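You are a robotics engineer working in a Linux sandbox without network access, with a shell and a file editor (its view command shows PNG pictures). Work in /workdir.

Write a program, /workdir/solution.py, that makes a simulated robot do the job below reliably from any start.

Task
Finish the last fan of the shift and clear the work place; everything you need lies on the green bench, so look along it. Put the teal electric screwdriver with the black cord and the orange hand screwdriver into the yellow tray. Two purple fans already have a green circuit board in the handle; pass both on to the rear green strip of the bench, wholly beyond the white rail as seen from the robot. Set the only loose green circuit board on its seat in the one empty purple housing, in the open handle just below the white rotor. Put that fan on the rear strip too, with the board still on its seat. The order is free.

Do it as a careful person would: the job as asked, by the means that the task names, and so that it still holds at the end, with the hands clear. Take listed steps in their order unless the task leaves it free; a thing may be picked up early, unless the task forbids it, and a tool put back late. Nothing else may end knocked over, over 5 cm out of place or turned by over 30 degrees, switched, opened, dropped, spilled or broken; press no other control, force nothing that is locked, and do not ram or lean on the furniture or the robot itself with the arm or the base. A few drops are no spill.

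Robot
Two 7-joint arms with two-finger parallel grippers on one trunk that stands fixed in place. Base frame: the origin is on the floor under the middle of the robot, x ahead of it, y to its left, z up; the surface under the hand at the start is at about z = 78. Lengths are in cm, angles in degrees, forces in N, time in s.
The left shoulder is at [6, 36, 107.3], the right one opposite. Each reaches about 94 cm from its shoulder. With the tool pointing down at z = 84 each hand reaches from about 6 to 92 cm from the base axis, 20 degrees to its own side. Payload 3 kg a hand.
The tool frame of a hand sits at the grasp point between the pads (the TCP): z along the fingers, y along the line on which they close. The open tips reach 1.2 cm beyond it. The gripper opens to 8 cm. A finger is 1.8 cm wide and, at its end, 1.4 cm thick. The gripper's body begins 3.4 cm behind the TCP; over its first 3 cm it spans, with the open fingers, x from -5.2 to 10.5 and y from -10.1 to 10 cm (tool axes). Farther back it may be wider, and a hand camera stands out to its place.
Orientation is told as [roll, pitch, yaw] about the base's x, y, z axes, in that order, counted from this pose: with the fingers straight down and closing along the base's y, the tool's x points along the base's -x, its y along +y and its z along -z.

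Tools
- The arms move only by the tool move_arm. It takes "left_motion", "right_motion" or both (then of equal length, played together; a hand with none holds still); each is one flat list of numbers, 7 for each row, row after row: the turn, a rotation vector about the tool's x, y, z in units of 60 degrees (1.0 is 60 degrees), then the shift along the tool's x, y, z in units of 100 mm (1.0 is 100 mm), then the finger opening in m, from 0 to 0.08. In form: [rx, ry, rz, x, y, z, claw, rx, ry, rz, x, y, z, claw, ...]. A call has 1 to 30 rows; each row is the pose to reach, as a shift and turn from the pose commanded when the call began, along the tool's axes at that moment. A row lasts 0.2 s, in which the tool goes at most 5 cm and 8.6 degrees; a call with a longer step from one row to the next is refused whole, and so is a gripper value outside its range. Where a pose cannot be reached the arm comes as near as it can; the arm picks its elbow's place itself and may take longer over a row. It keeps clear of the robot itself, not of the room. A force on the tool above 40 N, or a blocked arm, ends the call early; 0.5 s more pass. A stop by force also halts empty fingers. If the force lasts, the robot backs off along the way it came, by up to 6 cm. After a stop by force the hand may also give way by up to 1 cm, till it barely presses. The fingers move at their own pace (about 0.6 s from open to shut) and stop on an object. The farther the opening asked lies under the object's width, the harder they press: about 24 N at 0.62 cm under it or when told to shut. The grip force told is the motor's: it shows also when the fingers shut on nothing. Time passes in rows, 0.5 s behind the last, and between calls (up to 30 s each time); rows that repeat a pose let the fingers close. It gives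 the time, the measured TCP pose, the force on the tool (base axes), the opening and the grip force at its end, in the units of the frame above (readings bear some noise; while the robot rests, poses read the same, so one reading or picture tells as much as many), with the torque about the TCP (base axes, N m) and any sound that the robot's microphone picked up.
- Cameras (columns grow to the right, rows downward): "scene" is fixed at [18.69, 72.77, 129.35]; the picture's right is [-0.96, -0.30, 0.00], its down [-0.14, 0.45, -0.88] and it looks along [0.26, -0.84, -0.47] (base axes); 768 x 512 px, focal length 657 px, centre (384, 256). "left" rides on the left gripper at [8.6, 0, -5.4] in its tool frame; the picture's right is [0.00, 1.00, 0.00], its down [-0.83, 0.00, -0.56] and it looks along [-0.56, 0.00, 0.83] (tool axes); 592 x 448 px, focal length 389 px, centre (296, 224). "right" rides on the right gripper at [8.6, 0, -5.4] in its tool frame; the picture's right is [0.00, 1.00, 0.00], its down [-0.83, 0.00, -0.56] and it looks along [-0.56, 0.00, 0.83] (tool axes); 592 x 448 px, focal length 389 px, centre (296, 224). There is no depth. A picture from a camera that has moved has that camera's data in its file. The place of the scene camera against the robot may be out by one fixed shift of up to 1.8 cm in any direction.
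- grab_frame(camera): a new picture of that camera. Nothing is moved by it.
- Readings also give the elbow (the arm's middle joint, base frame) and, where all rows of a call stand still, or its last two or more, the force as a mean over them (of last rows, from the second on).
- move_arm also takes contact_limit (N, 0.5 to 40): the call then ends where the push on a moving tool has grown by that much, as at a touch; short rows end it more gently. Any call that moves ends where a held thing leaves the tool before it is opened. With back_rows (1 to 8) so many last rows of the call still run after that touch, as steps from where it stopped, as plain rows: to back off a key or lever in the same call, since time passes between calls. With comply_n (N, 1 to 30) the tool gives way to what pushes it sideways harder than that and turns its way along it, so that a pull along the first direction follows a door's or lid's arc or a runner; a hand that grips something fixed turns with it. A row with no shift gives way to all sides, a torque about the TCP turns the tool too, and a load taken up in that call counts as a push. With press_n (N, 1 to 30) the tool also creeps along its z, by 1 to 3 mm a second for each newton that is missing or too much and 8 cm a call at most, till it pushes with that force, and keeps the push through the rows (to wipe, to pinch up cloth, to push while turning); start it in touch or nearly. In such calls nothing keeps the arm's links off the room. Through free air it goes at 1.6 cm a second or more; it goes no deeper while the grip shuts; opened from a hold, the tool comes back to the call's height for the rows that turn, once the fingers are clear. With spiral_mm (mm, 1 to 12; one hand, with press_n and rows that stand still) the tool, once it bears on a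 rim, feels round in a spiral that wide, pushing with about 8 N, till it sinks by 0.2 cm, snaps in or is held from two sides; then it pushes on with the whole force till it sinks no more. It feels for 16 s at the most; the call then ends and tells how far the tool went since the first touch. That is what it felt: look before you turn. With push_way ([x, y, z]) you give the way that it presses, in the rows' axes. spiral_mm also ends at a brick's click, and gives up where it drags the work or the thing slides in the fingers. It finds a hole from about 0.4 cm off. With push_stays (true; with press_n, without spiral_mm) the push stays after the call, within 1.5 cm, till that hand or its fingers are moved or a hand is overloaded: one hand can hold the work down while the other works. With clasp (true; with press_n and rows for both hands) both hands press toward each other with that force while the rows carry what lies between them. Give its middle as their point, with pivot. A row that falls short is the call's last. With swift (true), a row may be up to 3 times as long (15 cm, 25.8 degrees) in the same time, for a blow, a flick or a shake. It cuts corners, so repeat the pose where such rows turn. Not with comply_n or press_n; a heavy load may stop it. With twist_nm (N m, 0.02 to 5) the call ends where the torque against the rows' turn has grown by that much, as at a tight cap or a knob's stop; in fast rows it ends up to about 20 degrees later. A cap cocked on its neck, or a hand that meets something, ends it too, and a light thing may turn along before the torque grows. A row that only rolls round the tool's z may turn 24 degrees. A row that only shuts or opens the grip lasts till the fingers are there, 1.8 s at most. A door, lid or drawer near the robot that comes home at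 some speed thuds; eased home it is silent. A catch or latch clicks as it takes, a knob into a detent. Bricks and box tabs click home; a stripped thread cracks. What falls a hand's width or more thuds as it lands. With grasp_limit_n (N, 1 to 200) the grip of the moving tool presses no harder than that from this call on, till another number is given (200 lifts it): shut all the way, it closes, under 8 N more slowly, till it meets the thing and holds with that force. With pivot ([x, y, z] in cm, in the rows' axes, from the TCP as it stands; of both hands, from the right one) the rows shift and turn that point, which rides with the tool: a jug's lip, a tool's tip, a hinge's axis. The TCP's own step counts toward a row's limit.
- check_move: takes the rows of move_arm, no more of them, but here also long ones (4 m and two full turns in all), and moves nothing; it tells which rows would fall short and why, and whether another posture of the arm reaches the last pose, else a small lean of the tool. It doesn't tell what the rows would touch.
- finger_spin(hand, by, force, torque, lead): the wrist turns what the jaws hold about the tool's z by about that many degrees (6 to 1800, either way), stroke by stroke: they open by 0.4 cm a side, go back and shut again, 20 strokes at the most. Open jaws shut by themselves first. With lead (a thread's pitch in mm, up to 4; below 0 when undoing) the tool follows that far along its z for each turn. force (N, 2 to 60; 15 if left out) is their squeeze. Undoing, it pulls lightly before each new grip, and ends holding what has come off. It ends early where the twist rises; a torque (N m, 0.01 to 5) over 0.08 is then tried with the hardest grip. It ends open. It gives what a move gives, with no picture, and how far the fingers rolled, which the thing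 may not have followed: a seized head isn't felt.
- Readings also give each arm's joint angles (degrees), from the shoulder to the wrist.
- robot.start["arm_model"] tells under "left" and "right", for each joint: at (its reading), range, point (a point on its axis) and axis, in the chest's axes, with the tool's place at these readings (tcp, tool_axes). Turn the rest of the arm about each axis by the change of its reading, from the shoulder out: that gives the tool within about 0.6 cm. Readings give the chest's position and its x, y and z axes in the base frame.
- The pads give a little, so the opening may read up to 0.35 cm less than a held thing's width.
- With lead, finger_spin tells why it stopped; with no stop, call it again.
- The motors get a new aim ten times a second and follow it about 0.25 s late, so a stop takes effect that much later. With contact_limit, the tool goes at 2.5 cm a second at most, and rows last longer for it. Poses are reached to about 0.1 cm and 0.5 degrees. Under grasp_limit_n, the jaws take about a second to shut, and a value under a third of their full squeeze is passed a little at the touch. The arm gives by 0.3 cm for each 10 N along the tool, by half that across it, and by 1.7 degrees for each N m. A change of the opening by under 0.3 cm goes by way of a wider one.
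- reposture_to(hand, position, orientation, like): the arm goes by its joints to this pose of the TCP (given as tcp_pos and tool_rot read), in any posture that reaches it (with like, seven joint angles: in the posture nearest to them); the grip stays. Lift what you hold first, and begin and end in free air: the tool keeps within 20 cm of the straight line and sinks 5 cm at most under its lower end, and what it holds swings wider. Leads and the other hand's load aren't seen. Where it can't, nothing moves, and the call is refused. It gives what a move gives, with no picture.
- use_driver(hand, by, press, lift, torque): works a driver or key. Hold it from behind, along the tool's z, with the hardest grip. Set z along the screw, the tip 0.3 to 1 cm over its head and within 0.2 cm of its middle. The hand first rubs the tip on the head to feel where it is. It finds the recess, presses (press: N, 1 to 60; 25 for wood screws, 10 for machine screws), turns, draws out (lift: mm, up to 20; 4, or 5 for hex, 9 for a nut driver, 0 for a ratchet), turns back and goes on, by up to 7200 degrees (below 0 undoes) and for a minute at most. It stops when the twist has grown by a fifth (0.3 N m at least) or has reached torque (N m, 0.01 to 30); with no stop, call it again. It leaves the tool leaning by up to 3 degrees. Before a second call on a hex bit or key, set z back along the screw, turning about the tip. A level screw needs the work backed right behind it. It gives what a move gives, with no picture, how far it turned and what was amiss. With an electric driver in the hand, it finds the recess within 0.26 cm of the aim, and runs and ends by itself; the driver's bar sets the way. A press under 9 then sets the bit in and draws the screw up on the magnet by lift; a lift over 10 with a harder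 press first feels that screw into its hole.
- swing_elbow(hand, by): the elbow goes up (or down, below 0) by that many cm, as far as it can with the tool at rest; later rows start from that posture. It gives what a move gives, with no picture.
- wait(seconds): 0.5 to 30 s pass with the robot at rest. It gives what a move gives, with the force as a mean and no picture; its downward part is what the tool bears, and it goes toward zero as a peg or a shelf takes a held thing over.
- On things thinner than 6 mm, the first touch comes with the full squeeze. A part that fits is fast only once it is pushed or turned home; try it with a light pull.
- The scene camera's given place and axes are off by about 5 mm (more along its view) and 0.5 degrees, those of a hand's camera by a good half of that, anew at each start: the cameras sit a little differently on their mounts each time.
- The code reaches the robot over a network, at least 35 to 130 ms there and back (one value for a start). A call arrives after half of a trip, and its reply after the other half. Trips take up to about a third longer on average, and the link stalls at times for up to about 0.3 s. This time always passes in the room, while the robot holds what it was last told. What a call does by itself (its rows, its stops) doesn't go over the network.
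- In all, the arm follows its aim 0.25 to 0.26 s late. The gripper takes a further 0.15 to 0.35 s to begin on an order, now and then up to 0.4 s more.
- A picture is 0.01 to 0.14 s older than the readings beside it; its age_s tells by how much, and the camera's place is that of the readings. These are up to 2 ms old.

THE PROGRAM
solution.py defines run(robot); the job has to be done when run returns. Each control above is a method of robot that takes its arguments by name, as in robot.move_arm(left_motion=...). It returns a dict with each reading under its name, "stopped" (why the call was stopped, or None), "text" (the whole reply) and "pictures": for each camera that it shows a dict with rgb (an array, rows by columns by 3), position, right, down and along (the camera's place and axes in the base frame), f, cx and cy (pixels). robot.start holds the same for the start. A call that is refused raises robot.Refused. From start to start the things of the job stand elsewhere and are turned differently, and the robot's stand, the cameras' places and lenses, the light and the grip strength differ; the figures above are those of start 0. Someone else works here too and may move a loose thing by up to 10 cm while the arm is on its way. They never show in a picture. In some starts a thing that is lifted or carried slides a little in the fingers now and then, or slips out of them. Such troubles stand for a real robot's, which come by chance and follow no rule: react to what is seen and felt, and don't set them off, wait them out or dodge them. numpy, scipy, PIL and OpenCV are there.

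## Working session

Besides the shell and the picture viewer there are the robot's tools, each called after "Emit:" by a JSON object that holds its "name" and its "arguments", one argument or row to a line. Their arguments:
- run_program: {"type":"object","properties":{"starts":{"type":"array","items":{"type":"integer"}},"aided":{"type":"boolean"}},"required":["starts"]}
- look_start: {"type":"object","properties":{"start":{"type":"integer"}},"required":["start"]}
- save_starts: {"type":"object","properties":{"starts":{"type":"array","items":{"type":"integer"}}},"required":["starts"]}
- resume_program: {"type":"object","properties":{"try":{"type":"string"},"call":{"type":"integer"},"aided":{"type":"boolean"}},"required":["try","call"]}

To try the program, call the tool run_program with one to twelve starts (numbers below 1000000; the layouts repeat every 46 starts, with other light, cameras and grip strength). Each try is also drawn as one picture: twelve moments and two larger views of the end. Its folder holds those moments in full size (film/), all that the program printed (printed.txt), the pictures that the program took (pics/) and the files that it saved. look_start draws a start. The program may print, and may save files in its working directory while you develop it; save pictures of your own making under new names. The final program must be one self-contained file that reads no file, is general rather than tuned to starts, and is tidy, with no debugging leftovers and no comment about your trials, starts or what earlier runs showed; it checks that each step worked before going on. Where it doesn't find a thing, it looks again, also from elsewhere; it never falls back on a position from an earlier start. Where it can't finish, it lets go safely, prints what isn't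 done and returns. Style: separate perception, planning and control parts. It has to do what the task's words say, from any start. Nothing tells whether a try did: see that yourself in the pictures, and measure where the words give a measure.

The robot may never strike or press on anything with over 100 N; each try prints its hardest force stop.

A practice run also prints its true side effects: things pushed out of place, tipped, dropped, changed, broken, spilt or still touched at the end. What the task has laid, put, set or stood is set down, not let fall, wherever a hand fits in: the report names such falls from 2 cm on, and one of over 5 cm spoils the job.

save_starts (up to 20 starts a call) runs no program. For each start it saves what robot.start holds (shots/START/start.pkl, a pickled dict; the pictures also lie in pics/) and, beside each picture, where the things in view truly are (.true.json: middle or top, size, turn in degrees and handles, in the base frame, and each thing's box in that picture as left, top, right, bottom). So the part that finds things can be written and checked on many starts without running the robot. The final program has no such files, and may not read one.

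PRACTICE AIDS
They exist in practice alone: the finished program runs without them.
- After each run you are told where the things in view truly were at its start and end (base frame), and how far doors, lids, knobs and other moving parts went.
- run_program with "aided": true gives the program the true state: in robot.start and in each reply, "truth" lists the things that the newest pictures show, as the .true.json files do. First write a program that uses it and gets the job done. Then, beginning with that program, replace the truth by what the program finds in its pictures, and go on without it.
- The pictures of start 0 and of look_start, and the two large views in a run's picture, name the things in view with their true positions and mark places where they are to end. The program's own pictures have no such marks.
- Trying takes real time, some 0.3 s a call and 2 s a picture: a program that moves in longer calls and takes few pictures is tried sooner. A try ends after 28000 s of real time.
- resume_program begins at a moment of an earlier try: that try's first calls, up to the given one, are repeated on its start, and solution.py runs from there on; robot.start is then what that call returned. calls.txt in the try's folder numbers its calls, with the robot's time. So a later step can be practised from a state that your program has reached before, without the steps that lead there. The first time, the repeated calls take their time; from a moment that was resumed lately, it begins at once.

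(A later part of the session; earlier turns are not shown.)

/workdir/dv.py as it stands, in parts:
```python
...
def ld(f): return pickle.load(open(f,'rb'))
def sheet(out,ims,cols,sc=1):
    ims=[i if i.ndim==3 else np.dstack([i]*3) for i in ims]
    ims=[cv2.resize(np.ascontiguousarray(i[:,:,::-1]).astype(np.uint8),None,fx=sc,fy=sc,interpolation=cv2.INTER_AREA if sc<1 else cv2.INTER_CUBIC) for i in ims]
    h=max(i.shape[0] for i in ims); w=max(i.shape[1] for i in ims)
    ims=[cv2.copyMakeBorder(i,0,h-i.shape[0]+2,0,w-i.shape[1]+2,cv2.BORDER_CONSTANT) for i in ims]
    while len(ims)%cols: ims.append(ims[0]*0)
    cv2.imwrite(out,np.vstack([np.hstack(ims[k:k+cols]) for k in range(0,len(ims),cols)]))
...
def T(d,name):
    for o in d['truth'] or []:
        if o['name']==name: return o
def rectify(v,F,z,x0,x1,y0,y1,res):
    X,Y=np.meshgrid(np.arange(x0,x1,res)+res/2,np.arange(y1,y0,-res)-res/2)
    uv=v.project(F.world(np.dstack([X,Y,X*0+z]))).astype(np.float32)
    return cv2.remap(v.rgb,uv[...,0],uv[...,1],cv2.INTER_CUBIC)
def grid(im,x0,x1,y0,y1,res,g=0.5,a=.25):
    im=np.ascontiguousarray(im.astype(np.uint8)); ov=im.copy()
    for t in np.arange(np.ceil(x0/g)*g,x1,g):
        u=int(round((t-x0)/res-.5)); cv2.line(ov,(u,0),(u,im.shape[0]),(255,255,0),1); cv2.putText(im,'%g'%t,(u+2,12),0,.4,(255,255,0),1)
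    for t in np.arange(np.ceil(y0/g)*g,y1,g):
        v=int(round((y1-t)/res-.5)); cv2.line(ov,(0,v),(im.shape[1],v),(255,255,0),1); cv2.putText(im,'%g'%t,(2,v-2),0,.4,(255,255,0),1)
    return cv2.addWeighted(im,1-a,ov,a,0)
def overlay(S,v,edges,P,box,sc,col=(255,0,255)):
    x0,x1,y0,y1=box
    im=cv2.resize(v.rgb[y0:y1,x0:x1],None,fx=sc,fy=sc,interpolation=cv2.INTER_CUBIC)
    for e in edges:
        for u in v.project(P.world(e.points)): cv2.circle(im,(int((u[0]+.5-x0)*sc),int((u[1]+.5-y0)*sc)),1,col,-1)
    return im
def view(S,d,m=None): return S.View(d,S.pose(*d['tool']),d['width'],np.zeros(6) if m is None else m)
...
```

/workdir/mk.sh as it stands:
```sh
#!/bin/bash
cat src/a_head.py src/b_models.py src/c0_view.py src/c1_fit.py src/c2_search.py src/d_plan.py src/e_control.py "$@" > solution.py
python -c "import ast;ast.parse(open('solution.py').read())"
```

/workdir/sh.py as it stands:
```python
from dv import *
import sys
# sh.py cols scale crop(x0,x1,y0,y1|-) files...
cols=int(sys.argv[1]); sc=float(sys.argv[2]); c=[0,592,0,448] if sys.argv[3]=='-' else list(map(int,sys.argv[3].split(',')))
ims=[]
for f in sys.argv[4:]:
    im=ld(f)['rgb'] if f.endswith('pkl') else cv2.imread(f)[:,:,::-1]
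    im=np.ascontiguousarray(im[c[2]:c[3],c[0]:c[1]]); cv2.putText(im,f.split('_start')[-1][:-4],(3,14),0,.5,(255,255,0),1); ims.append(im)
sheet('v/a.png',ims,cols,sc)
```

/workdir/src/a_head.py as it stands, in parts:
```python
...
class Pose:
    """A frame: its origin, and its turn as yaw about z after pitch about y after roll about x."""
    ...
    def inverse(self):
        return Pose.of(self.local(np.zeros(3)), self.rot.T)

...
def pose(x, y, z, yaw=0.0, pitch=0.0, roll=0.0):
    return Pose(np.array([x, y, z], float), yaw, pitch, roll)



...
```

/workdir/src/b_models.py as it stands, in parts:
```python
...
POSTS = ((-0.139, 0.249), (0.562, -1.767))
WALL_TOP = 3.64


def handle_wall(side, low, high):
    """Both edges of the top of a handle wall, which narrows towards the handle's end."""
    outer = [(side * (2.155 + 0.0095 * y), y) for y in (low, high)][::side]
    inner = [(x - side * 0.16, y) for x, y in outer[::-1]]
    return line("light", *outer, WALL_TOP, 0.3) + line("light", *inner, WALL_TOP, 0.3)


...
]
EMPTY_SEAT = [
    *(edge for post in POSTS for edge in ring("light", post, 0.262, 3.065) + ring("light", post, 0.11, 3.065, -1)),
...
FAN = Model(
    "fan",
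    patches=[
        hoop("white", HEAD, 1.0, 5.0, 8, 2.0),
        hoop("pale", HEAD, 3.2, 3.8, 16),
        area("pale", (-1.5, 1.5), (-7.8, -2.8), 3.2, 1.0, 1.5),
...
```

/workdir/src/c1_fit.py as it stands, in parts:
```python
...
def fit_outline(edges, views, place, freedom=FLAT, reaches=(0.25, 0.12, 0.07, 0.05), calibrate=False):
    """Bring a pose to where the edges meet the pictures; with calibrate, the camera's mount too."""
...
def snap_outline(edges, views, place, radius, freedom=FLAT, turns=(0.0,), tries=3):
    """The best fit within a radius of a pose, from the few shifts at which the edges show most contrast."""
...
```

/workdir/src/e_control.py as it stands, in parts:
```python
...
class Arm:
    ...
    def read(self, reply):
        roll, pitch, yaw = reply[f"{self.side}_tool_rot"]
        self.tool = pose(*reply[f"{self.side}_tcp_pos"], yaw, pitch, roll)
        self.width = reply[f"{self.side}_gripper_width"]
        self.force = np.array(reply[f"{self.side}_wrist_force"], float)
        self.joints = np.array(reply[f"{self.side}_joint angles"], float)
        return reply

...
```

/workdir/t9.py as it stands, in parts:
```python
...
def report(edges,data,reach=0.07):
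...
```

```bash
cd /workdir; cat runs/022_start*/log.txt;  python sh.py 6 1.2 196,396,220,420 runs/022_start2/{s1,s2,s3,s4,s5,s6,s7,t0,t1,t2,t3}.pkl runs/022_start4/{s1,s2,s3,s4,s5,s6,s7,t0,t1,t2,t3}.pkl
```

```text
slack [32. -8.]
cal [0.98, 0.97, 0.98, 0.94] 0.97 [-0.2   0.24  0.18 -0.03  0.27  0.11]
board 0.95 (60.838 -0.961 78.434 | -144.2 12.7 0.3)
pre (-0.007 0.018 0.044 | 0.0 -0.0 -0.1) 12
width 0.92 [-0.3 -0.4  0.3]
s0 fan 0.8 (-0.034 0.019 0.000 | -0.0 0.0 0.0) [-0.2  0.7 -0.3]
    board (-1.142 -0.650 6.477 | 0.1 29.9 8.0) [-0.97 -0.7   6.4 ] 30
    held 0.92 (-1.206 -0.592 1.514 | 179.6 6.4 0.7)
s1 fan 0.58 (-0.176 0.118 0.000 | -0.4 0.0 0.0) [1.5 0.1 0.6]
    board (-1.030 -0.628 4.345 | 0.4 29.9 8.3) [-0.83 -0.69  4.4 ] 29
    held 0.69 (-1.191 -0.605 1.502 | 179.7 6.0 0.5)
   T current fan housing [-0.01 -0.09  2.5 ] 0 0 [78.0, 83.0]
s2 fan 0.56 (-0.144 0.076 0.000 | -0.2 0.0 0.0) [ 0.3 -0.6  0.2]
    board (-0.643 -0.616 4.102 | 0.1 24.9 8.4) [-0.41 -0.67  4.1 ] 25
    held 0.73 (-1.217 -0.576 1.488 | 179.5 6.0 1.0)
   T current fan housing [-0.01 -0.09  2.5 ] 0 0 [78.0, 83.0]
s3 fan 0.54 (-0.077 0.651 0.000 | 1.2 0.0 0.0) [-0.7 -0.1 -0.3]
    board (0.033 -0.590 3.963 | -0.3 19.9 8.4) [ 0.23 -0.57  3.9 ] 20
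    held 0.76 (-1.225 -0.614 1.484 | -180.0 5.8 0.5)
   T current fan housing [ 0.13 -0.08  2.5 ] 1 0 [78.0, 83.0]
s4 fan 0.54 (-0.027 0.660 0.000 | 1.2 0.0 0.0) [ 0.1  0.1 -0.4]
    board (0.000 -0.552 4.169 | -0.1 14.8 0.1) [ 0.23 -0.57  4.2 ] 13
    held 0.75 (-1.228 -0.625 1.485 | 179.7 5.8 -0.1)
   T current fan housing [ 0.13 -0.08  2.5 ] 1 0 [78.0, 83.0]
s5 fan 0.46 (-0.092 -0.514 0.000 | 1.9 0.0 0.0) [ 0.  -0.4  0.3]
    board (0.547 -1.146 4.149 | -0.1 12.0 0.0) [ 0.75 -1.18  4.2 ] 11
    held 0.8 (-1.205 -0.612 1.504 | 179.6 5.9 -0.1)
   T current fan housing [ 0.13 -0.08  2.5 ] 1 0 [78.0, 83.0]
s6 fan 0.63 (0.050 0.059 0.000 | 1.3 0.0 0.0) [ 0.  -0.2 -0.6]
    board (0.531 -1.211 3.709 | 0.2 -2.9 0.0) [ 0.68 -1.26  3.8 ] 4
    held 0.78 (-1.199 -0.581 1.529 | 179.4 6.2 0.9)
   T current fan housing [ 0.13 -0.08  2.5 ] 1 0 [78.0, 83.0]
s7 fan 0.59 (0.048 0.066 0.000 | -0.1 0.0 0.0) [ 0.3 -1.1 -0.2]
    board (0.309 -0.582 3.736 | -0.3 -3.0 0.2) [ 0.51 -0.56  3.8 ] 4
    held 0.78 (-1.209 -0.631 1.529 | 179.2 6.1 -0.5)
   T current fan housing [ 0.13 -0.08  2.5 ] 1 0 [78.0, 83.0]
t0 fan 0.61 (-0.092 -0.044 0.000 | -0.0 0.0 0.0) [0.3 0.7 0.6]
    board (0.241 -0.645 3.640 | -0.3 -5.1 6.1) [ 0.4  -0.69  3.7 ] 9
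    held 0.78 (-1.226 -0.609 1.503 | 179.4 5.9 -0.0)
t1 fan 0.59 (-0.054 -0.145 0.000 | 0.7 0.0 0.0) [-0.2 -0.7 -0.4]
    board (0.252 -0.956 3.523 | -0.3 -5.2 6.1) [ 0.4  -0.98  3.6 ] 9
    held 0.75 (-1.216 -0.618 1.495 | 179.2 6.1 -0.5)
t2 fan 0.59 (0.062 -0.214 0.000 | 0.4 0.0 0.0) [0.1 0.6 0.3]
    board (0.183 -1.027 3.263 | 0.1 -0.1 0.0) [ 0.41 -1.12  3.4 ] 1
    held 0.77 (-1.181 -0.600 1.527 | 179.6 5.9 0.6)
fan 0.96 0.98 (-0.035 -0.092 -0.025 | -1.4 0.0 0.0)
seated 0.86 (-0.048 -0.075 0.035 | 0.2 -0.0 0.6)
   T circuit board [ 0.24 -0.81  3.22] 0 0 [80.8, 81.7]
slack [-10.  31.]
cal [1.0, 1.0, 0.98, 0.96] 0.97 [ 0.03  0.19 -0.36  0.1  -0.14 -0.08]
board 0.98 (61.892 7.955 78.486 | 147.3 12.4 0.2)
pre (-0.012 0.017 0.006 | -0.1 0.1 0.0) 12
width 0.93 [ 1.1  0.  -0.8]
s0 fan 0.82 (-0.047 0.009 0.000 | -0.0 0.0 0.0) [-0.2 -0.5 -0.1]
    board (-1.055 -0.542 6.600 | 0.1 30.0 8.3) [-0.9  -0.51  6.6 ] 31
    held 0.94 (-1.142 -0.597 1.462 | 179.8 6.6 0.6)
s1 fan 0.59 (-0.115 0.040 0.000 | -0.1 0.0 0.0) [-0.2 -0.2 -0.8]
    board (-1.034 -0.634 4.366 | -0.1 30.0 7.9) [-0.84 -0.64  4.3 ] 30
    held 0.74 (-1.119 -0.606 1.492 | 179.8 6.7 0.2)
   T current fan housing [ 0.01 -0.12  2.5 ] 0 0 [78.0, 83.0]
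s2 fan 0.55 (-0.120 0.001 0.000 | 0.2 0.0 0.0) [-0.4 -0.6 -0.2]
    board (-0.678 -0.599 4.169 | -0.0 25.1 7.9) [-0.43 -0.69  4.1 ] 25
    held 0.82 (-1.175 -0.590 1.436 | -180.0 6.3 0.7)
   T current fan housing [ 0.01 -0.12  2.5 ] 0 0 [78.0, 83.0]
s3 fan 0.54 (-0.028 0.631 0.000 | 1.1 0.0 0.0) [-0.2 -0.3  0. ]
    board (-0.009 -0.630 4.008 | -0.0 19.9 8.0) [ 0.24 -0.64  4.  ] 20
    held 0.86 (-1.157 -0.604 1.457 | 179.8 6.9 0.1)
   T current fan housing [ 0.14 -0.06  2.5 ] 1 0 [78.0, 83.0]
s4 fan 0.59 (0.015 0.014 0.000 | 0.1 0.0 0.0) [ 0.5  0.  -0.3]
    board (-0.013 -0.688 4.155 | 0.0 15.0 0.2) [ 0.2  -0.73  4.2 ] 14
    held 0.82 (-1.144 -0.586 1.464 | 179.5 7.2 0.3)
   T current fan housing [ 0.11 -0.15  2.5 ] 0 0 [78.0, 83.0]
s5 fan 0.61 (0.020 0.064 0.000 | -0.0 0.0 0.0) [-0.1  1.6 -0.3]
    board (0.585 -1.139 4.175 | 0.0 12.0 0.2) [ 0.77 -1.17  4.2 ] 11
    held 0.88 (-1.148 -0.587 1.462 | 179.6 6.7 0.7)
   T current fan housing [ 0.11 -0.15  2.5 ] 0 0 [78.0, 83.0]
s6 fan 0.65 (0.011 0.030 0.000 | 0.1 0.0 0.0) [-0.2 -0.5  0.6]
    board (0.550 -1.137 3.753 | -0.2 -3.2 -0.1) [ 0.77 -1.17  3.8 ] 4
    held 0.74 (-1.156 -0.592 1.445 | 179.6 6.3 0.3)
   T current fan housing [ 0.11 -0.15  2.5 ] 0 0 [78.0, 83.0]
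s7 fan 0.58 (-0.025 0.634 0.000 | -1.0 0.0 0.0) [ 0.7 -0.5 -0.1]
    board (0.304 -0.524 3.691 | 0.2 -3.2 -0.1) [ 0.48 -0.55  3.7 ] 4
    held 0.8 (-1.159 -0.599 1.457 | 179.6 6.2 0.4)
   T current fan housing [ 0.05 -0.02  2.5 ] -1 0 [78.0, 83.0]
t0 fan 0.59 (0.015 -0.006 0.000 | -1.1 0.0 0.0) [-1.3 -1.5  0.9]
    board (0.294 -0.518 3.570 | 0.1 -5.0 6.0) [ 0.46 -0.51  3.7 ] 9
    held 0.79 (-1.114 -0.604 1.473 | 179.8 4.5 0.1)
t1 fan 0.67 (-0.078 -0.073 0.000 | -2.8 0.0 0.0) [ 0.2 -0.4 -1.1]
    board (0.103 -0.869 3.562 | 0.2 -5.0 6.1) [ 0.32 -0.89  3.7 ] 9
    held 0.86 (-1.121 -0.620 1.459 | -180.0 4.5 -0.3)
t2 fan 0.51 (-0.045 -0.281 0.000 | -1.4 0.0 0.0) [-1.3  0.5  1.8]
    board (0.113 -1.068 3.236 | 0.1 -0.2 0.0) [ 0.34 -1.11  3.3 ] 3
    held 0.78 (-1.086 -0.612 1.477 | -180.0 4.4 -0.3)
fan 0.93 0.97 (-0.093 -0.223 -0.022 | -2.7 0.0 0.0)
seated 0.84 (-0.050 -0.059 0.064 | -0.1 0.9 -0.2)
   T circuit board [ 0.29 -0.8   3.22] 0 0 [80.8, 81.7]
```

View /workdir/v/a.png

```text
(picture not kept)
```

```bash
cd /workdir; cat > t27.py <<'E'
from dv import *
import t9
S=t9.S
ims=[]
for f in ('022_start4/s6','019_start0/s6'):
    d=ld(f'runs/{f}.pkl'); v=view(S,d,d['mount']); o=T(d,'current fan housing')
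    F=S.pose(*o['centre'][:2],78,o['yaw'])@S.pose(0,0.1,0); F=S.fit_outline(S.FAN_SHELL,[v],F).pose
    ims.append(overlay(S,v,S.FAN_SHELL,F,(0,592,160,448),2.4))
sheet('v/a.png',ims,1)
E
python t27.py
```

```text
(no output)
```

View /workdir/v/a.png

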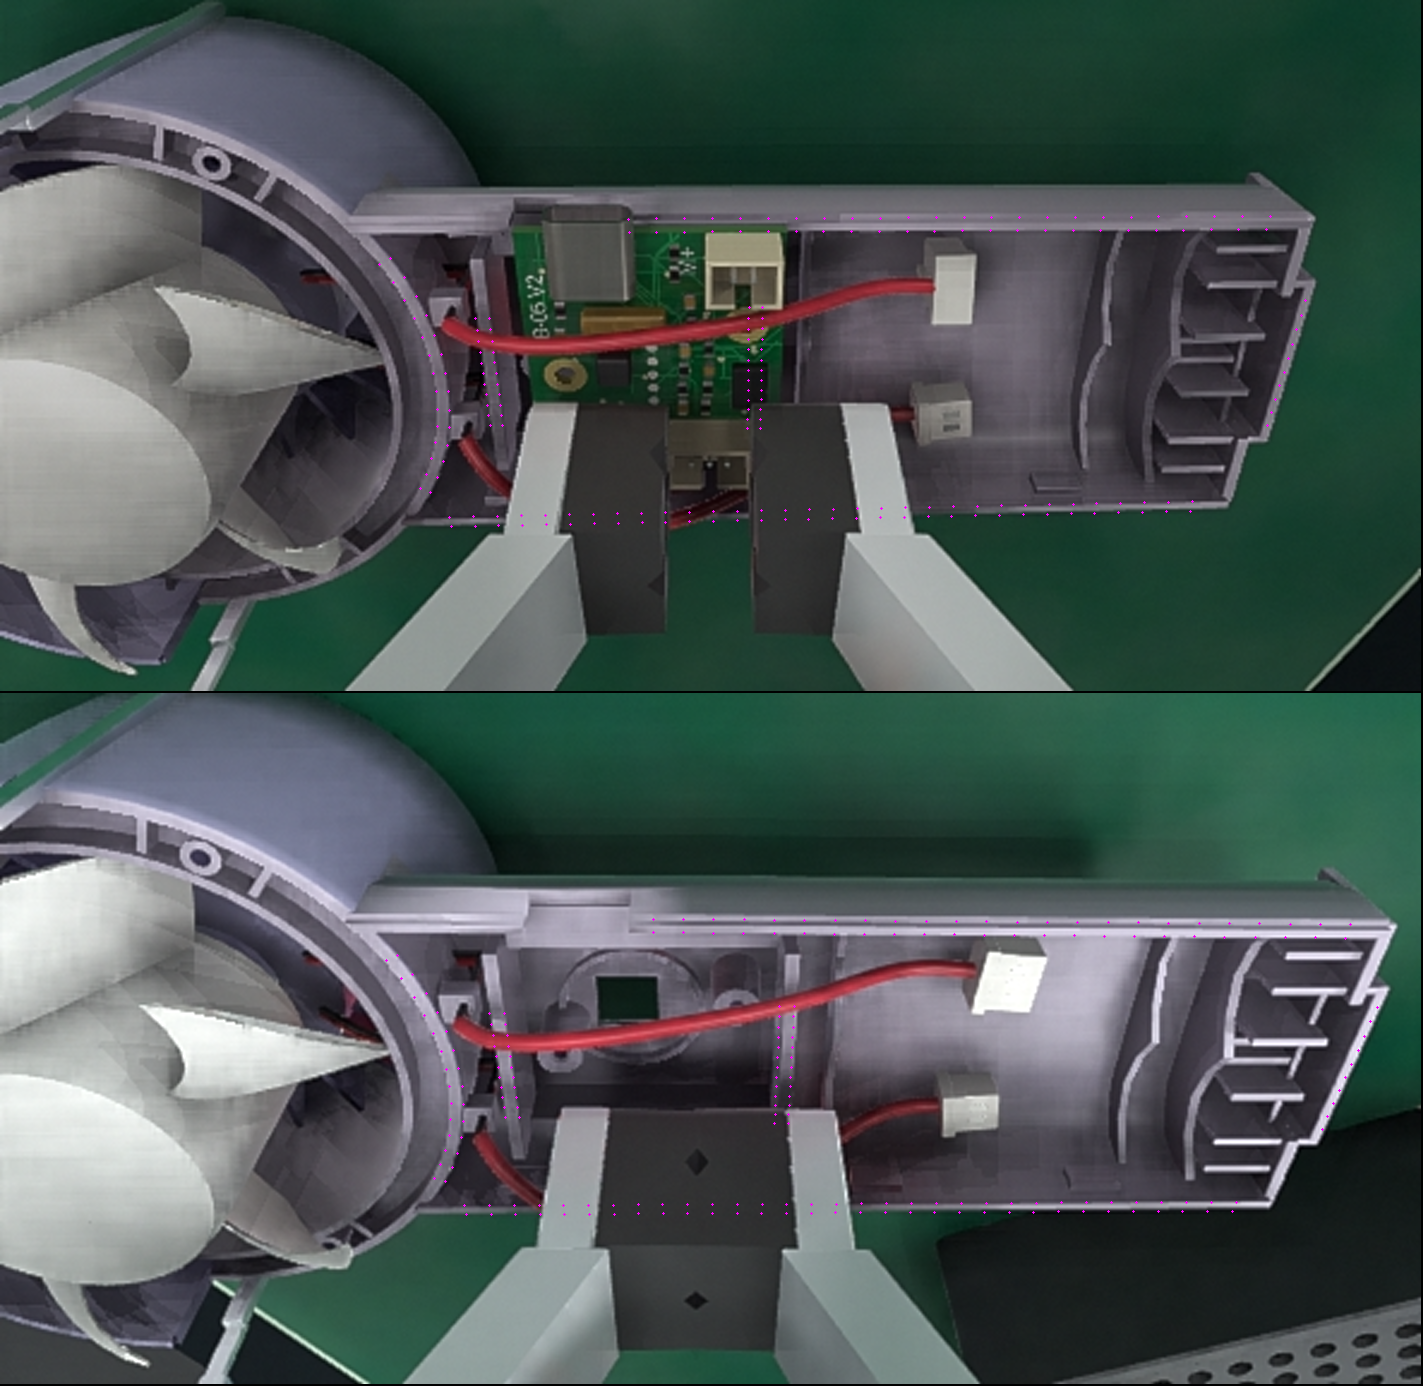

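```bash
cd /workdir; cat > t28.py <<'E'
from dv import *
import t9
S=t9.S
cal=ld('cal2.pkl')
allv=[(view(S,ld(f),m),S.Pose(p,yaw)) for (r,side),(p,yaw,m) in cal.items() for f in glob.glob(f'{r}/fan_{side}?.pkl')]
ims=[]
for a,z in (((-4.2,4.2,0.4,6.4,0.01),3.58),((-2.6,2.6,-9,-5.5,0.008),3.55)):
    ims.append(grid(np.clip(np.mean([rectify(v,F,z,*a) for v,F in allv],0)*1.6-90,0,255),*a,a=.15))
sheet('v/a.png',ims,2)
E
python t28.py
```

```text
(no output)
```

View /workdir/v/a.png

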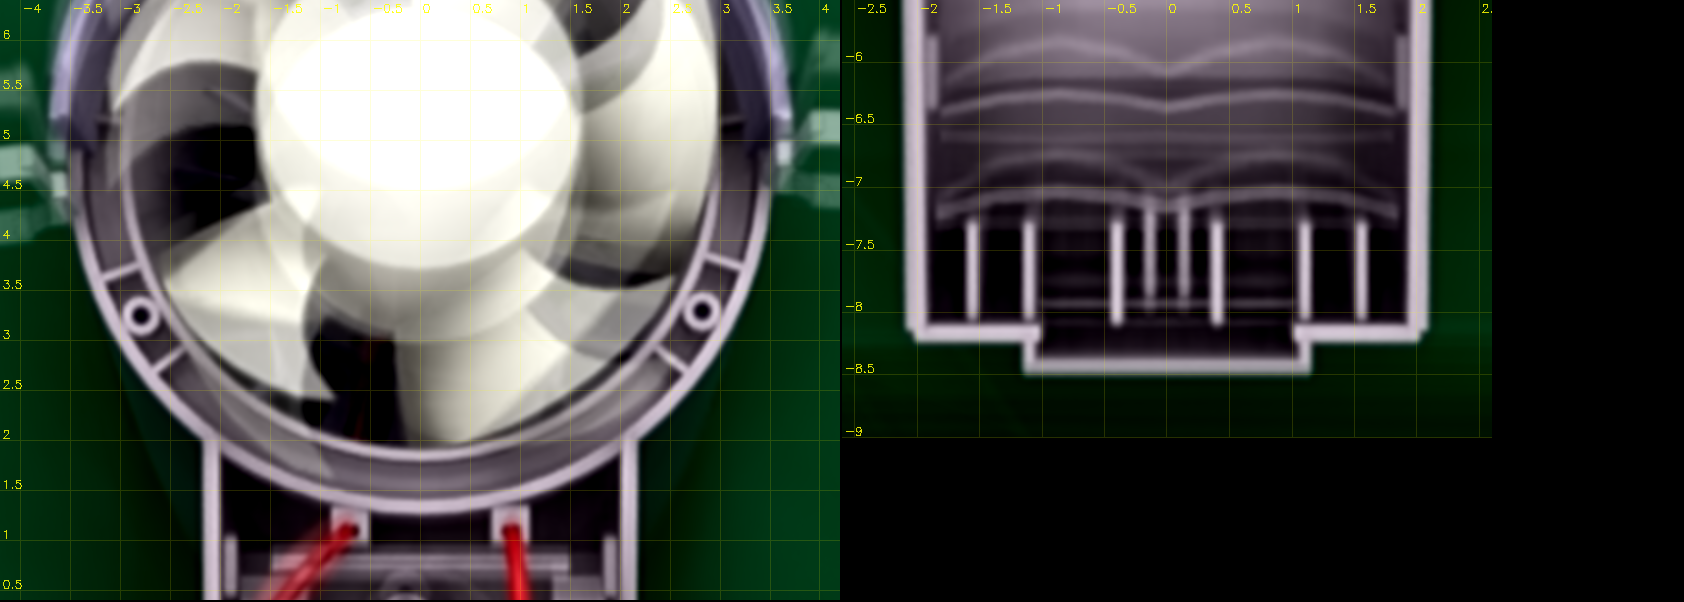

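```bash
cd /workdir; cat > t29.py <<'E'
from dv import *
import t9
S=t9.S
line,ring,box,HEAD=S.line,S.ring,S.box,S.HEAD
cal=ld('cal2.pkl')
allv=[(view(S,ld(f),m),S.Pose(p,yaw)) for (r,side),(p,yaw,m) in list(cal.items())[::2] for f in glob.glob(f'{r}/fan_{side}?.pkl')]
E=[*ring('light',(2.82,3.3),0.18,3.58),*ring('light',(2.82,3.3),0.085,3.58,-1),*ring('light',(-2.79,3.25),0.18,3.58),*ring('light',(-2.79,3.25),0.085,3.58,-1),
 *ring('light',HEAD,3.42,3.58,-1,14,(300,350)),*ring('light',HEAD,3.0,3.58,1,14,(300,350)),*ring('light',HEAD,2.9,3.58,-1,14,(270,350)),*ring('light',HEAD,3.0,3.58,1,14,(250,300)),*ring('light',HEAD,3.56,3.58,1,14,(245,300)),*ring('light',HEAD,3.42,3.58,-1,14,(245,300)),
 *box('light',(1.25,1.9),(-8.25,-8.11),3.6,sides='SN'),*box('light',(-1.9,-1.25),(-8.25,-8.11),3.6,sides='SN'),*box('light',(-0.95,0.95),(-8.54,-8.42),3.46,sides='SN'),
 *S.handle_wall(1,-7.9,-2.6),*S.handle_wall(-1,-7.9,-2.6),*box("light", (-0.9, 0.8), (0.727, 0.88), 3.36, sides="SN")]
t9.report(E,allv)
data=[]
for r,ns in (('019_start0',range(8)),('022_start2',range(3)),('022_start4',range(3))):
    fs=sorted(glob.glob(f'runs/{r}/pics/*.json'))
    ds=[ld(f'runs/{r}/s{k}.pkl') for k in ns]; o=T(ds[0],'current fan housing')
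    v=view(S,ds[0],ds[0]['mount']); F=S.snap_outline(S.FAN.edges,[v],S.pose(*o['centre'][:2],78,o['yaw'])@S.pose(0,.1,0),0.2).pose
    data+=[(view(S,d,d['mount']),F) for d in ds]
print(); t9.report(E,data)
E
python t29.py
```

```text
light    at [2.82 3.3  3.58] n ring dn -0.004 dz +0.027 [-0.005 -0.015] w 0.83 med 0.35 ok 0.84
light    at [2.82 3.3  3.58] n ring dn -0.009 dz +0.029 [-0.004 -0.018] w 1.00 med 0.30 ok 1.00
light    at [-2.79  3.25  3.58] n ring dn -0.006 dz +0.024 [ 0.008 -0.012] w 0.84 med 0.29 ok 0.85
light    at [-2.79  3.25  3.58] n ring dn -0.008 dz +0.023 [ 0.006 -0.014] w 1.00 med 0.27 ok 1.00
light    at [2.71 2.9  3.58] n ring dn -0.025 dz +0.001 [-0.001 -0.005] w 0.96 med 0.26 ok 0.97
light    at [2.38 3.13 3.58] n ring dn +0.008 dz +0.021 [ 0.016 -0.01 ] w 0.85 med 0.27 ok 0.88
light    at [1.72 2.75 3.58] n ring dn +0.021 dz +0.058 [-0.026  0.005] w 0.88 med 0.28 ok 0.88
light    at [0.25 1.9  3.58] n ring dn +0.016 dz +0.029 [-0.003 -0.029] w 0.95 med 0.30 ok 0.94
light    at [0.15 1.38 3.58] n ring dn -0.024 dz -0.027 [0.002 0.046] w 0.97 med 0.32 ok 0.97
light    at [0.14 1.51 3.58] n ring dn -0.029 dz -0.000 [ 0.    -0.007] w 0.98 med 0.26 ok 1.00
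light    at [ 1.58 -8.25  3.6 ] n [-0.  1.] dn +0.015 dz -0.038  w 1.00 med 0.26 ok 1.00
light    at [ 1.58 -8.11  3.6 ] n [-0. -1.] dn -0.018 dz -0.050  w 1.00 med 0.27 ok 0.98
light    at [-1.58 -8.25  3.6 ] n [-0.  1.] dn +0.016 dz -0.034  w 1.00 med 0.21 ok 1.00
light    at [-1.58 -8.11  3.6 ] n [-0. -1.] dn -0.017 dz -0.054  w 1.00 med 0.30 ok 0.98
light    at [-0.   -8.54  3.46] n [-0.  1.] dn +0.008 dz +0.015  w 1.00 med 0.20 ok 1.00
light    at [ 0.   -8.42  3.46] n [-0. -1.] dn +0.004 dz -0.035  w 1.00 med 0.27 ok 0.97
light    at [ 2.11 -5.25  3.64] n [-1.  0.] dn -0.003 dz -0.008  w 1.00 med 0.23 ok 0.99
light    at [ 1.95 -5.25  3.64] n [ 1. -0.] dn -0.018 dz +0.083  w 1.00 med 0.22 ok 0.99
light    at [-2.11 -5.25  3.64] n [1. 0.] dn -0.009 dz -0.050  w 1.00 med 0.21 ok 0.97
light    at [-1.95 -5.25  3.64] n [-1. -0.] dn -0.016 dz +0.058  w 0.98 med 0.24 ok 0.97
light    at [-0.05  0.73  3.36] n [-0.  1.] dn -0.010 dz -0.003  w 0.99 med 0.31 ok 0.98
light    at [-0.05  0.88  3.36] n [-0. -1.] dn +0.004 dz +0.006  w 0.99 med 0.27 ok 0.99

light    at [2.82 3.3  3.58] n ring dn +0.001 dz -0.002 [-0.028  0.047] w 0.87 med 1.19 ok 0.45
light    at [2.82 3.3  3.58] n ring dn -0.000 dz -0.024 [-0.035  0.053] w 0.89 med 1.52 ok 0.39
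light    at [-2.79  3.25  3.58] n ring dn -0.015 dz +0.001 [-0.016  0.026] w 0.82 med 1.21 ok 0.42
light    at [-2.79  3.25  3.58] n ring dn -0.007 dz -0.042 [-0.132  0.072] w 0.90 med 0.93 ok 0.56
light    at [2.71 2.9  3.58] n ring dn +0.002 dz +0.066 [0.049 0.001] w 0.69 med 0.73 ok 0.50
light    at [2.38 3.13 3.58] n ring dn +0.059 dz -0.094 [-0.068  0.101] w 0.53 med 0.56 ok 0.44
light    at [1.72 2.75 3.58] n ring dn +0.020 dz -0.062 [-0.101  0.122] w 0.34 med 0.51 ok 0.28
light    at [0.25 1.9  3.58] n ring dn +0.020 dz +0.061 [-0.034  0.006] w 0.73 med 0.52 ok 0.60
light    at [0.15 1.38 3.58] n ring dn -0.004 dz +0.008 [-0.018  0.047] w 0.93 med 0.60 ok 0.71
light    at [0.14 1.51 3.58] n ring dn -0.079 dz +0.014 [-0.027 -0.029] w 0.77 med 0.46 ok 0.69
light    at [ 1.58 -8.25  3.6 ] n [-0.  1.] dn +0.099 dz +0.060  w 0.85 med 0.28 ok 0.76
light    at [ 1.58 -8.11  3.6 ] n [-0. -1.] dn -0.085 dz +0.049  w 0.86 med 0.28 ok 0.79
light    at [-1.58 -8.25  3.6 ] n [-0.  1.] dn +0.087 dz +0.050  w 0.98 med 0.28 ok 0.77
light    at [-1.58 -8.11  3.6 ] n [-0. -1.] dn -0.071 dz +0.034  w 1.00 med 0.24 ok 0.73
light    at [-0.   -8.54  3.46] n [-0.  1.] dn +0.068 dz +0.077  w 1.00 med 0.39 ok 0.88
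light    at [ 0.   -8.42  3.46] n [-0. -1.] dn -0.063 dz +0.073  w 1.00 med 0.36 ok 0.89
light    at [ 2.11 -5.25  3.64] n [-1.  0.] dn +0.090 dz -0.069  w 0.75 med 1.43 ok 0.35
light    at [ 1.95 -5.25  3.64] n [ 1. -0.] dn +0.073 dz +0.080  w 0.81 med 0.63 ok 0.62
light    at [-2.11 -5.25  3.64] n [1. 0.] dn +0.182 dz +0.099  w 0.97 med 0.43 ok 0.85
light    at [-1.95 -5.25  3.64] n [-1. -0.] dn -0.075 dz +0.055  w 0.91 med 0.45 ok 0.83
light    at [-0.05  0.73  3.36] n [-0.  1.] dn +0.034 dz -0.017  w 0.58 med 0.79 ok 0.49
light    at [-0.05  0.88  3.36] n [-0. -1.] dn -0.014 dz +0.045  w 0.70 med 0.79 ok 0.58
```

```bash
cd /workdir; python - <<'E'
s=open('src/b_models.py').read()
a=s.index('def handle_wall'); b=s.index('EMPTY_SEAT = [')
s=s[:a]+'''def wall_edge(side, inset, z, inside, low, high):
    """An edge along the top of a handle wall; the handle narrows towards its end."""
    return line("light", *[(side * (2.155 - inset + 0.0095 * y), y) for y in (low, high)][::side * inside], z, 0.3)


FAN_ENDS = [
    *(edge for boss in BOSSES for edge in ring("light", boss, 0.184, 3.605) + ring("light", boss, 0.077, 3.605, -1)),
    *ring("light", HEAD, 3.54, 3.56, 1, 14, (245, 300)), *ring("light", HEAD, 3.4, 3.58, -1, 20, (245, 345)),
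    *ring("light", HEAD, 3.005, 3.6, 1, 20, (250, 345)),
    *(edge for xs in ((1.25, 1.9), (-1.9, -1.25)) for edge in box("light", xs, (-8.235, -8.093), 3.56, sides="SN")),
    *box("light", (-0.95, 0.95), (-8.532, -8.424), 3.46, sides="SN"),
]
FAN_SHELL = [
    *FAN_ENDS,
    *(edge for side, high in ((1, -0.8), (-1, 1.6))
      for edge in wall_edge(side, 0.0, 3.61, 1, -7.9, high) + wall_edge(side, 0.177, 3.7, -1, -7.9, high)),
    *box("light", (-1.0, 0.9), (-2.4, -2.245), 3.36, sides="SN"), *box("light", (-0.9, 0.8), (0.727, 0.88), 3.36, sides="SN"),
]
# What the hand's camera sees of a fan while the hand holds a board over the seat.
FAN_ASLANT = FAN_ENDS + wall_edge(1, 0.177, 3.7, -1, -7.9, -2.8) + wall_edge(-1, 0.09, 3.7, 1, -7.9, -3.5)
'''+s[b:]
s=s.replace("WALL_TOP = 3.64\n","BOSSES = ((2.815, 3.284), (-2.783, 3.237))\n")
open('src/b_models.py','w').write(s)
E
cat > t30.py <<'E'
from dv import *
import t9
S=t9.S
for r,ns in (('019_start0',['s%d'%k for k in range(10)]),('022_start2',['s%d'%k for k in range(8)]+['t0','t1','t2','t3']),('022_start4',['s%d'%k for k in range(8)]+['t0','t1','t2','t3'])):
    ds=[ld(f'runs/{r}/{n}.pkl') for n in ns]; o=T(ds[0],'current fan housing')
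    v=view(S,ds[0],ds[0]['mount']); F=S.snap_outline(S.FAN.edges,[v],S.pose(*o['centre'][:2],78,o['yaw'])@S.pose(0,.1,0),0.2).pose
    for n,d in zip(ns+['end0'],ds+[ld(f'runs/{r}/end0.pkl')]):
        v=view(S,d,d['mount']); t=''
        for fr in (S.FLAT,S.LEVEL):
            f=S.snap_outline(S.FAN_ASLANT if n!='end0' else S.FAN_SHELL,[v],F,0.8,fr,(-5,-2.5,0,2.5,5)); g=F.inverse()@f.pose; t+='  %.2f %s %.1f'%(f.support,g.pos.round(2),g.yaw)
        print(r,n,t)
E
python t30.py
```

```text
019_start0 s0   0.91 [0.01 0.01 0.  ] -0.0  0.92 [0.03 0.   0.01] -0.0
019_start0 s1   0.68 [-0.12  0.12  0.  ] 0.2  0.89 [0.03 0.03 0.06] 0.3
019_start0 s2   0.76 [-0.05  0.06  0.  ] 0.3  0.92 [0.01 0.04 0.03] 0.2
019_start0 s3   0.70 [-0.05  0.04  0.  ] 0.2  0.94 [0.03 0.01 0.05] 0.2
019_start0 s4   0.71 [-0.12  0.08  0.  ] 0.2  0.97 [-0.03  0.04  0.06] 0.2
019_start0 s5   0.94 [0.01 0.07 0.  ] 0.1  0.94 [0.02 0.07 0.01] 0.1
019_start0 s6   0.83 [-0.04  0.03  0.  ] 0.1  0.94 [-0.01  0.03  0.03] 0.1
019_start0 s7   0.72 [-0.05  0.04  0.  ] 0.1  0.96 [-0.01  0.03  0.05] 0.1
019_start0 s8   0.70 [-0.06  0.06  0.  ] -0.0  0.97 [-0.02  0.05  0.04] -0.0
019_start0 s9   0.67 [-0.11  0.39  0.  ] -1.6  0.95 [-0.06  0.37  0.05] -1.6
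019_start0 end0   0.98 [-0.13  0.41  0.  ] -1.9  0.98 [-0.12  0.41  0.06] -1.9
022_start2 s0   0.87 [0.01 0.01 0.  ] -0.1  0.96 [ 0.05 -0.    0.03] -0.1
022_start2 s1   0.73 [-0.1   0.12  0.  ] -0.5  0.90 [0.06 0.02 0.09] -0.0
022_start2 s2   0.74 [-0.07  0.07  0.  ] -0.2  0.91 [ 0.05 -0.    0.07] 0.0
022_start2 s3   0.83 [0.05 0.05 0.  ] 1.2  0.89 [ 0.13 -0.01  0.07] 1.2
022_start2 s4   0.56 [ 0.17 -0.06  0.  ] 0.2  0.94 [0.14 0.03 0.08] 1.3
022_start2 s5   0.51 [ 0.12 -0.08  0.  ] 0.5  0.92 [ 0.1  -0.01  0.07] 1.2
022_start2 s6   0.65 [0.09 0.03 0.  ] 1.1  0.92 [0.12 0.01 0.06] 1.1
022_start2 s7   0.66 [0.12 0.09 0.  ] 1.1  0.90 [0.15 0.07 0.05] 1.1
022_start2 t0   0.81 [0.04 0.06 0.  ] 1.0  0.85 [0.06 0.04 0.05] 1.0
022_start2 t1   0.70 [ 0.07 -0.04  0.  ] 2.0  0.81 [-0.    0.04 -0.15] 2.0
022_start2 t2   0.53 [ 0.08 -0.1   0.  ] 0.4  0.53 [ 0.07 -0.1  -0.01] 0.4
022_start2 t3   0.65 [0.03 0.08 0.  ] -0.2  0.88 [0.06 0.06 0.05] -0.3
022_start2 end0   0.99 [0.08 0.02 0.  ] -0.5  0.99 [ 0.08  0.01 -0.02] -0.5
022_start4 s0   0.91 [0.   0.01 0.  ] -0.1  0.96 [ 0.03 -0.    0.03] -0.1
022_start4 s1   0.82 [-0.04  0.06  0.  ] 0.0  0.90 [0.03 0.01 0.04] 0.1
022_start4 s2   0.81 [-0.03  0.05  0.  ] 0.0  0.92 [0.03 0.01 0.04] 0.1
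022_start4 s3   0.79 [0.07 0.04 0.  ] 0.9  0.96 [ 0.16 -0.01  0.07] 0.9
022_start4 s4   0.75 [ 0.06 -0.02  0.  ] 0.1  0.95 [ 0.1  -0.02  0.04] 0.0
022_start4 s5   0.71 [0.05 0.05 0.  ] 0.0  0.95 [0.1  0.03 0.05] -0.0
022_start4 s6   0.65 [0.05 0.01 0.  ] -0.0  0.89 [ 0.07 -0.    0.05] -0.1
022_start4 s7   0.78 [-0.    0.05  0.  ] -1.0  0.89 [0.03 0.06 0.04] -1.2
022_start4 t0   0.88 [0.03 0.64 0.  ] -2.3  0.88 [0.03 0.64 0.  ] -2.3
022_start4 t1   0.88 [-0.06  0.57  0.  ] -3.9  0.90 [-0.05  0.57  0.02] -3.9
022_start4 t2   0.58 [-0.04  0.37  0.  ] -2.2  0.83 [-0.12  0.42 -0.14] -2.2
022_start4 t3   0.81 [-0.09  0.47  0.  ] -3.7  0.90 [-0.06  0.46  0.03] -3.8
022_start4 end0   0.98 [-0.1   0.44  0.  ] -4.0  0.98 [-0.1   0.43 -0.02] -4.0
```

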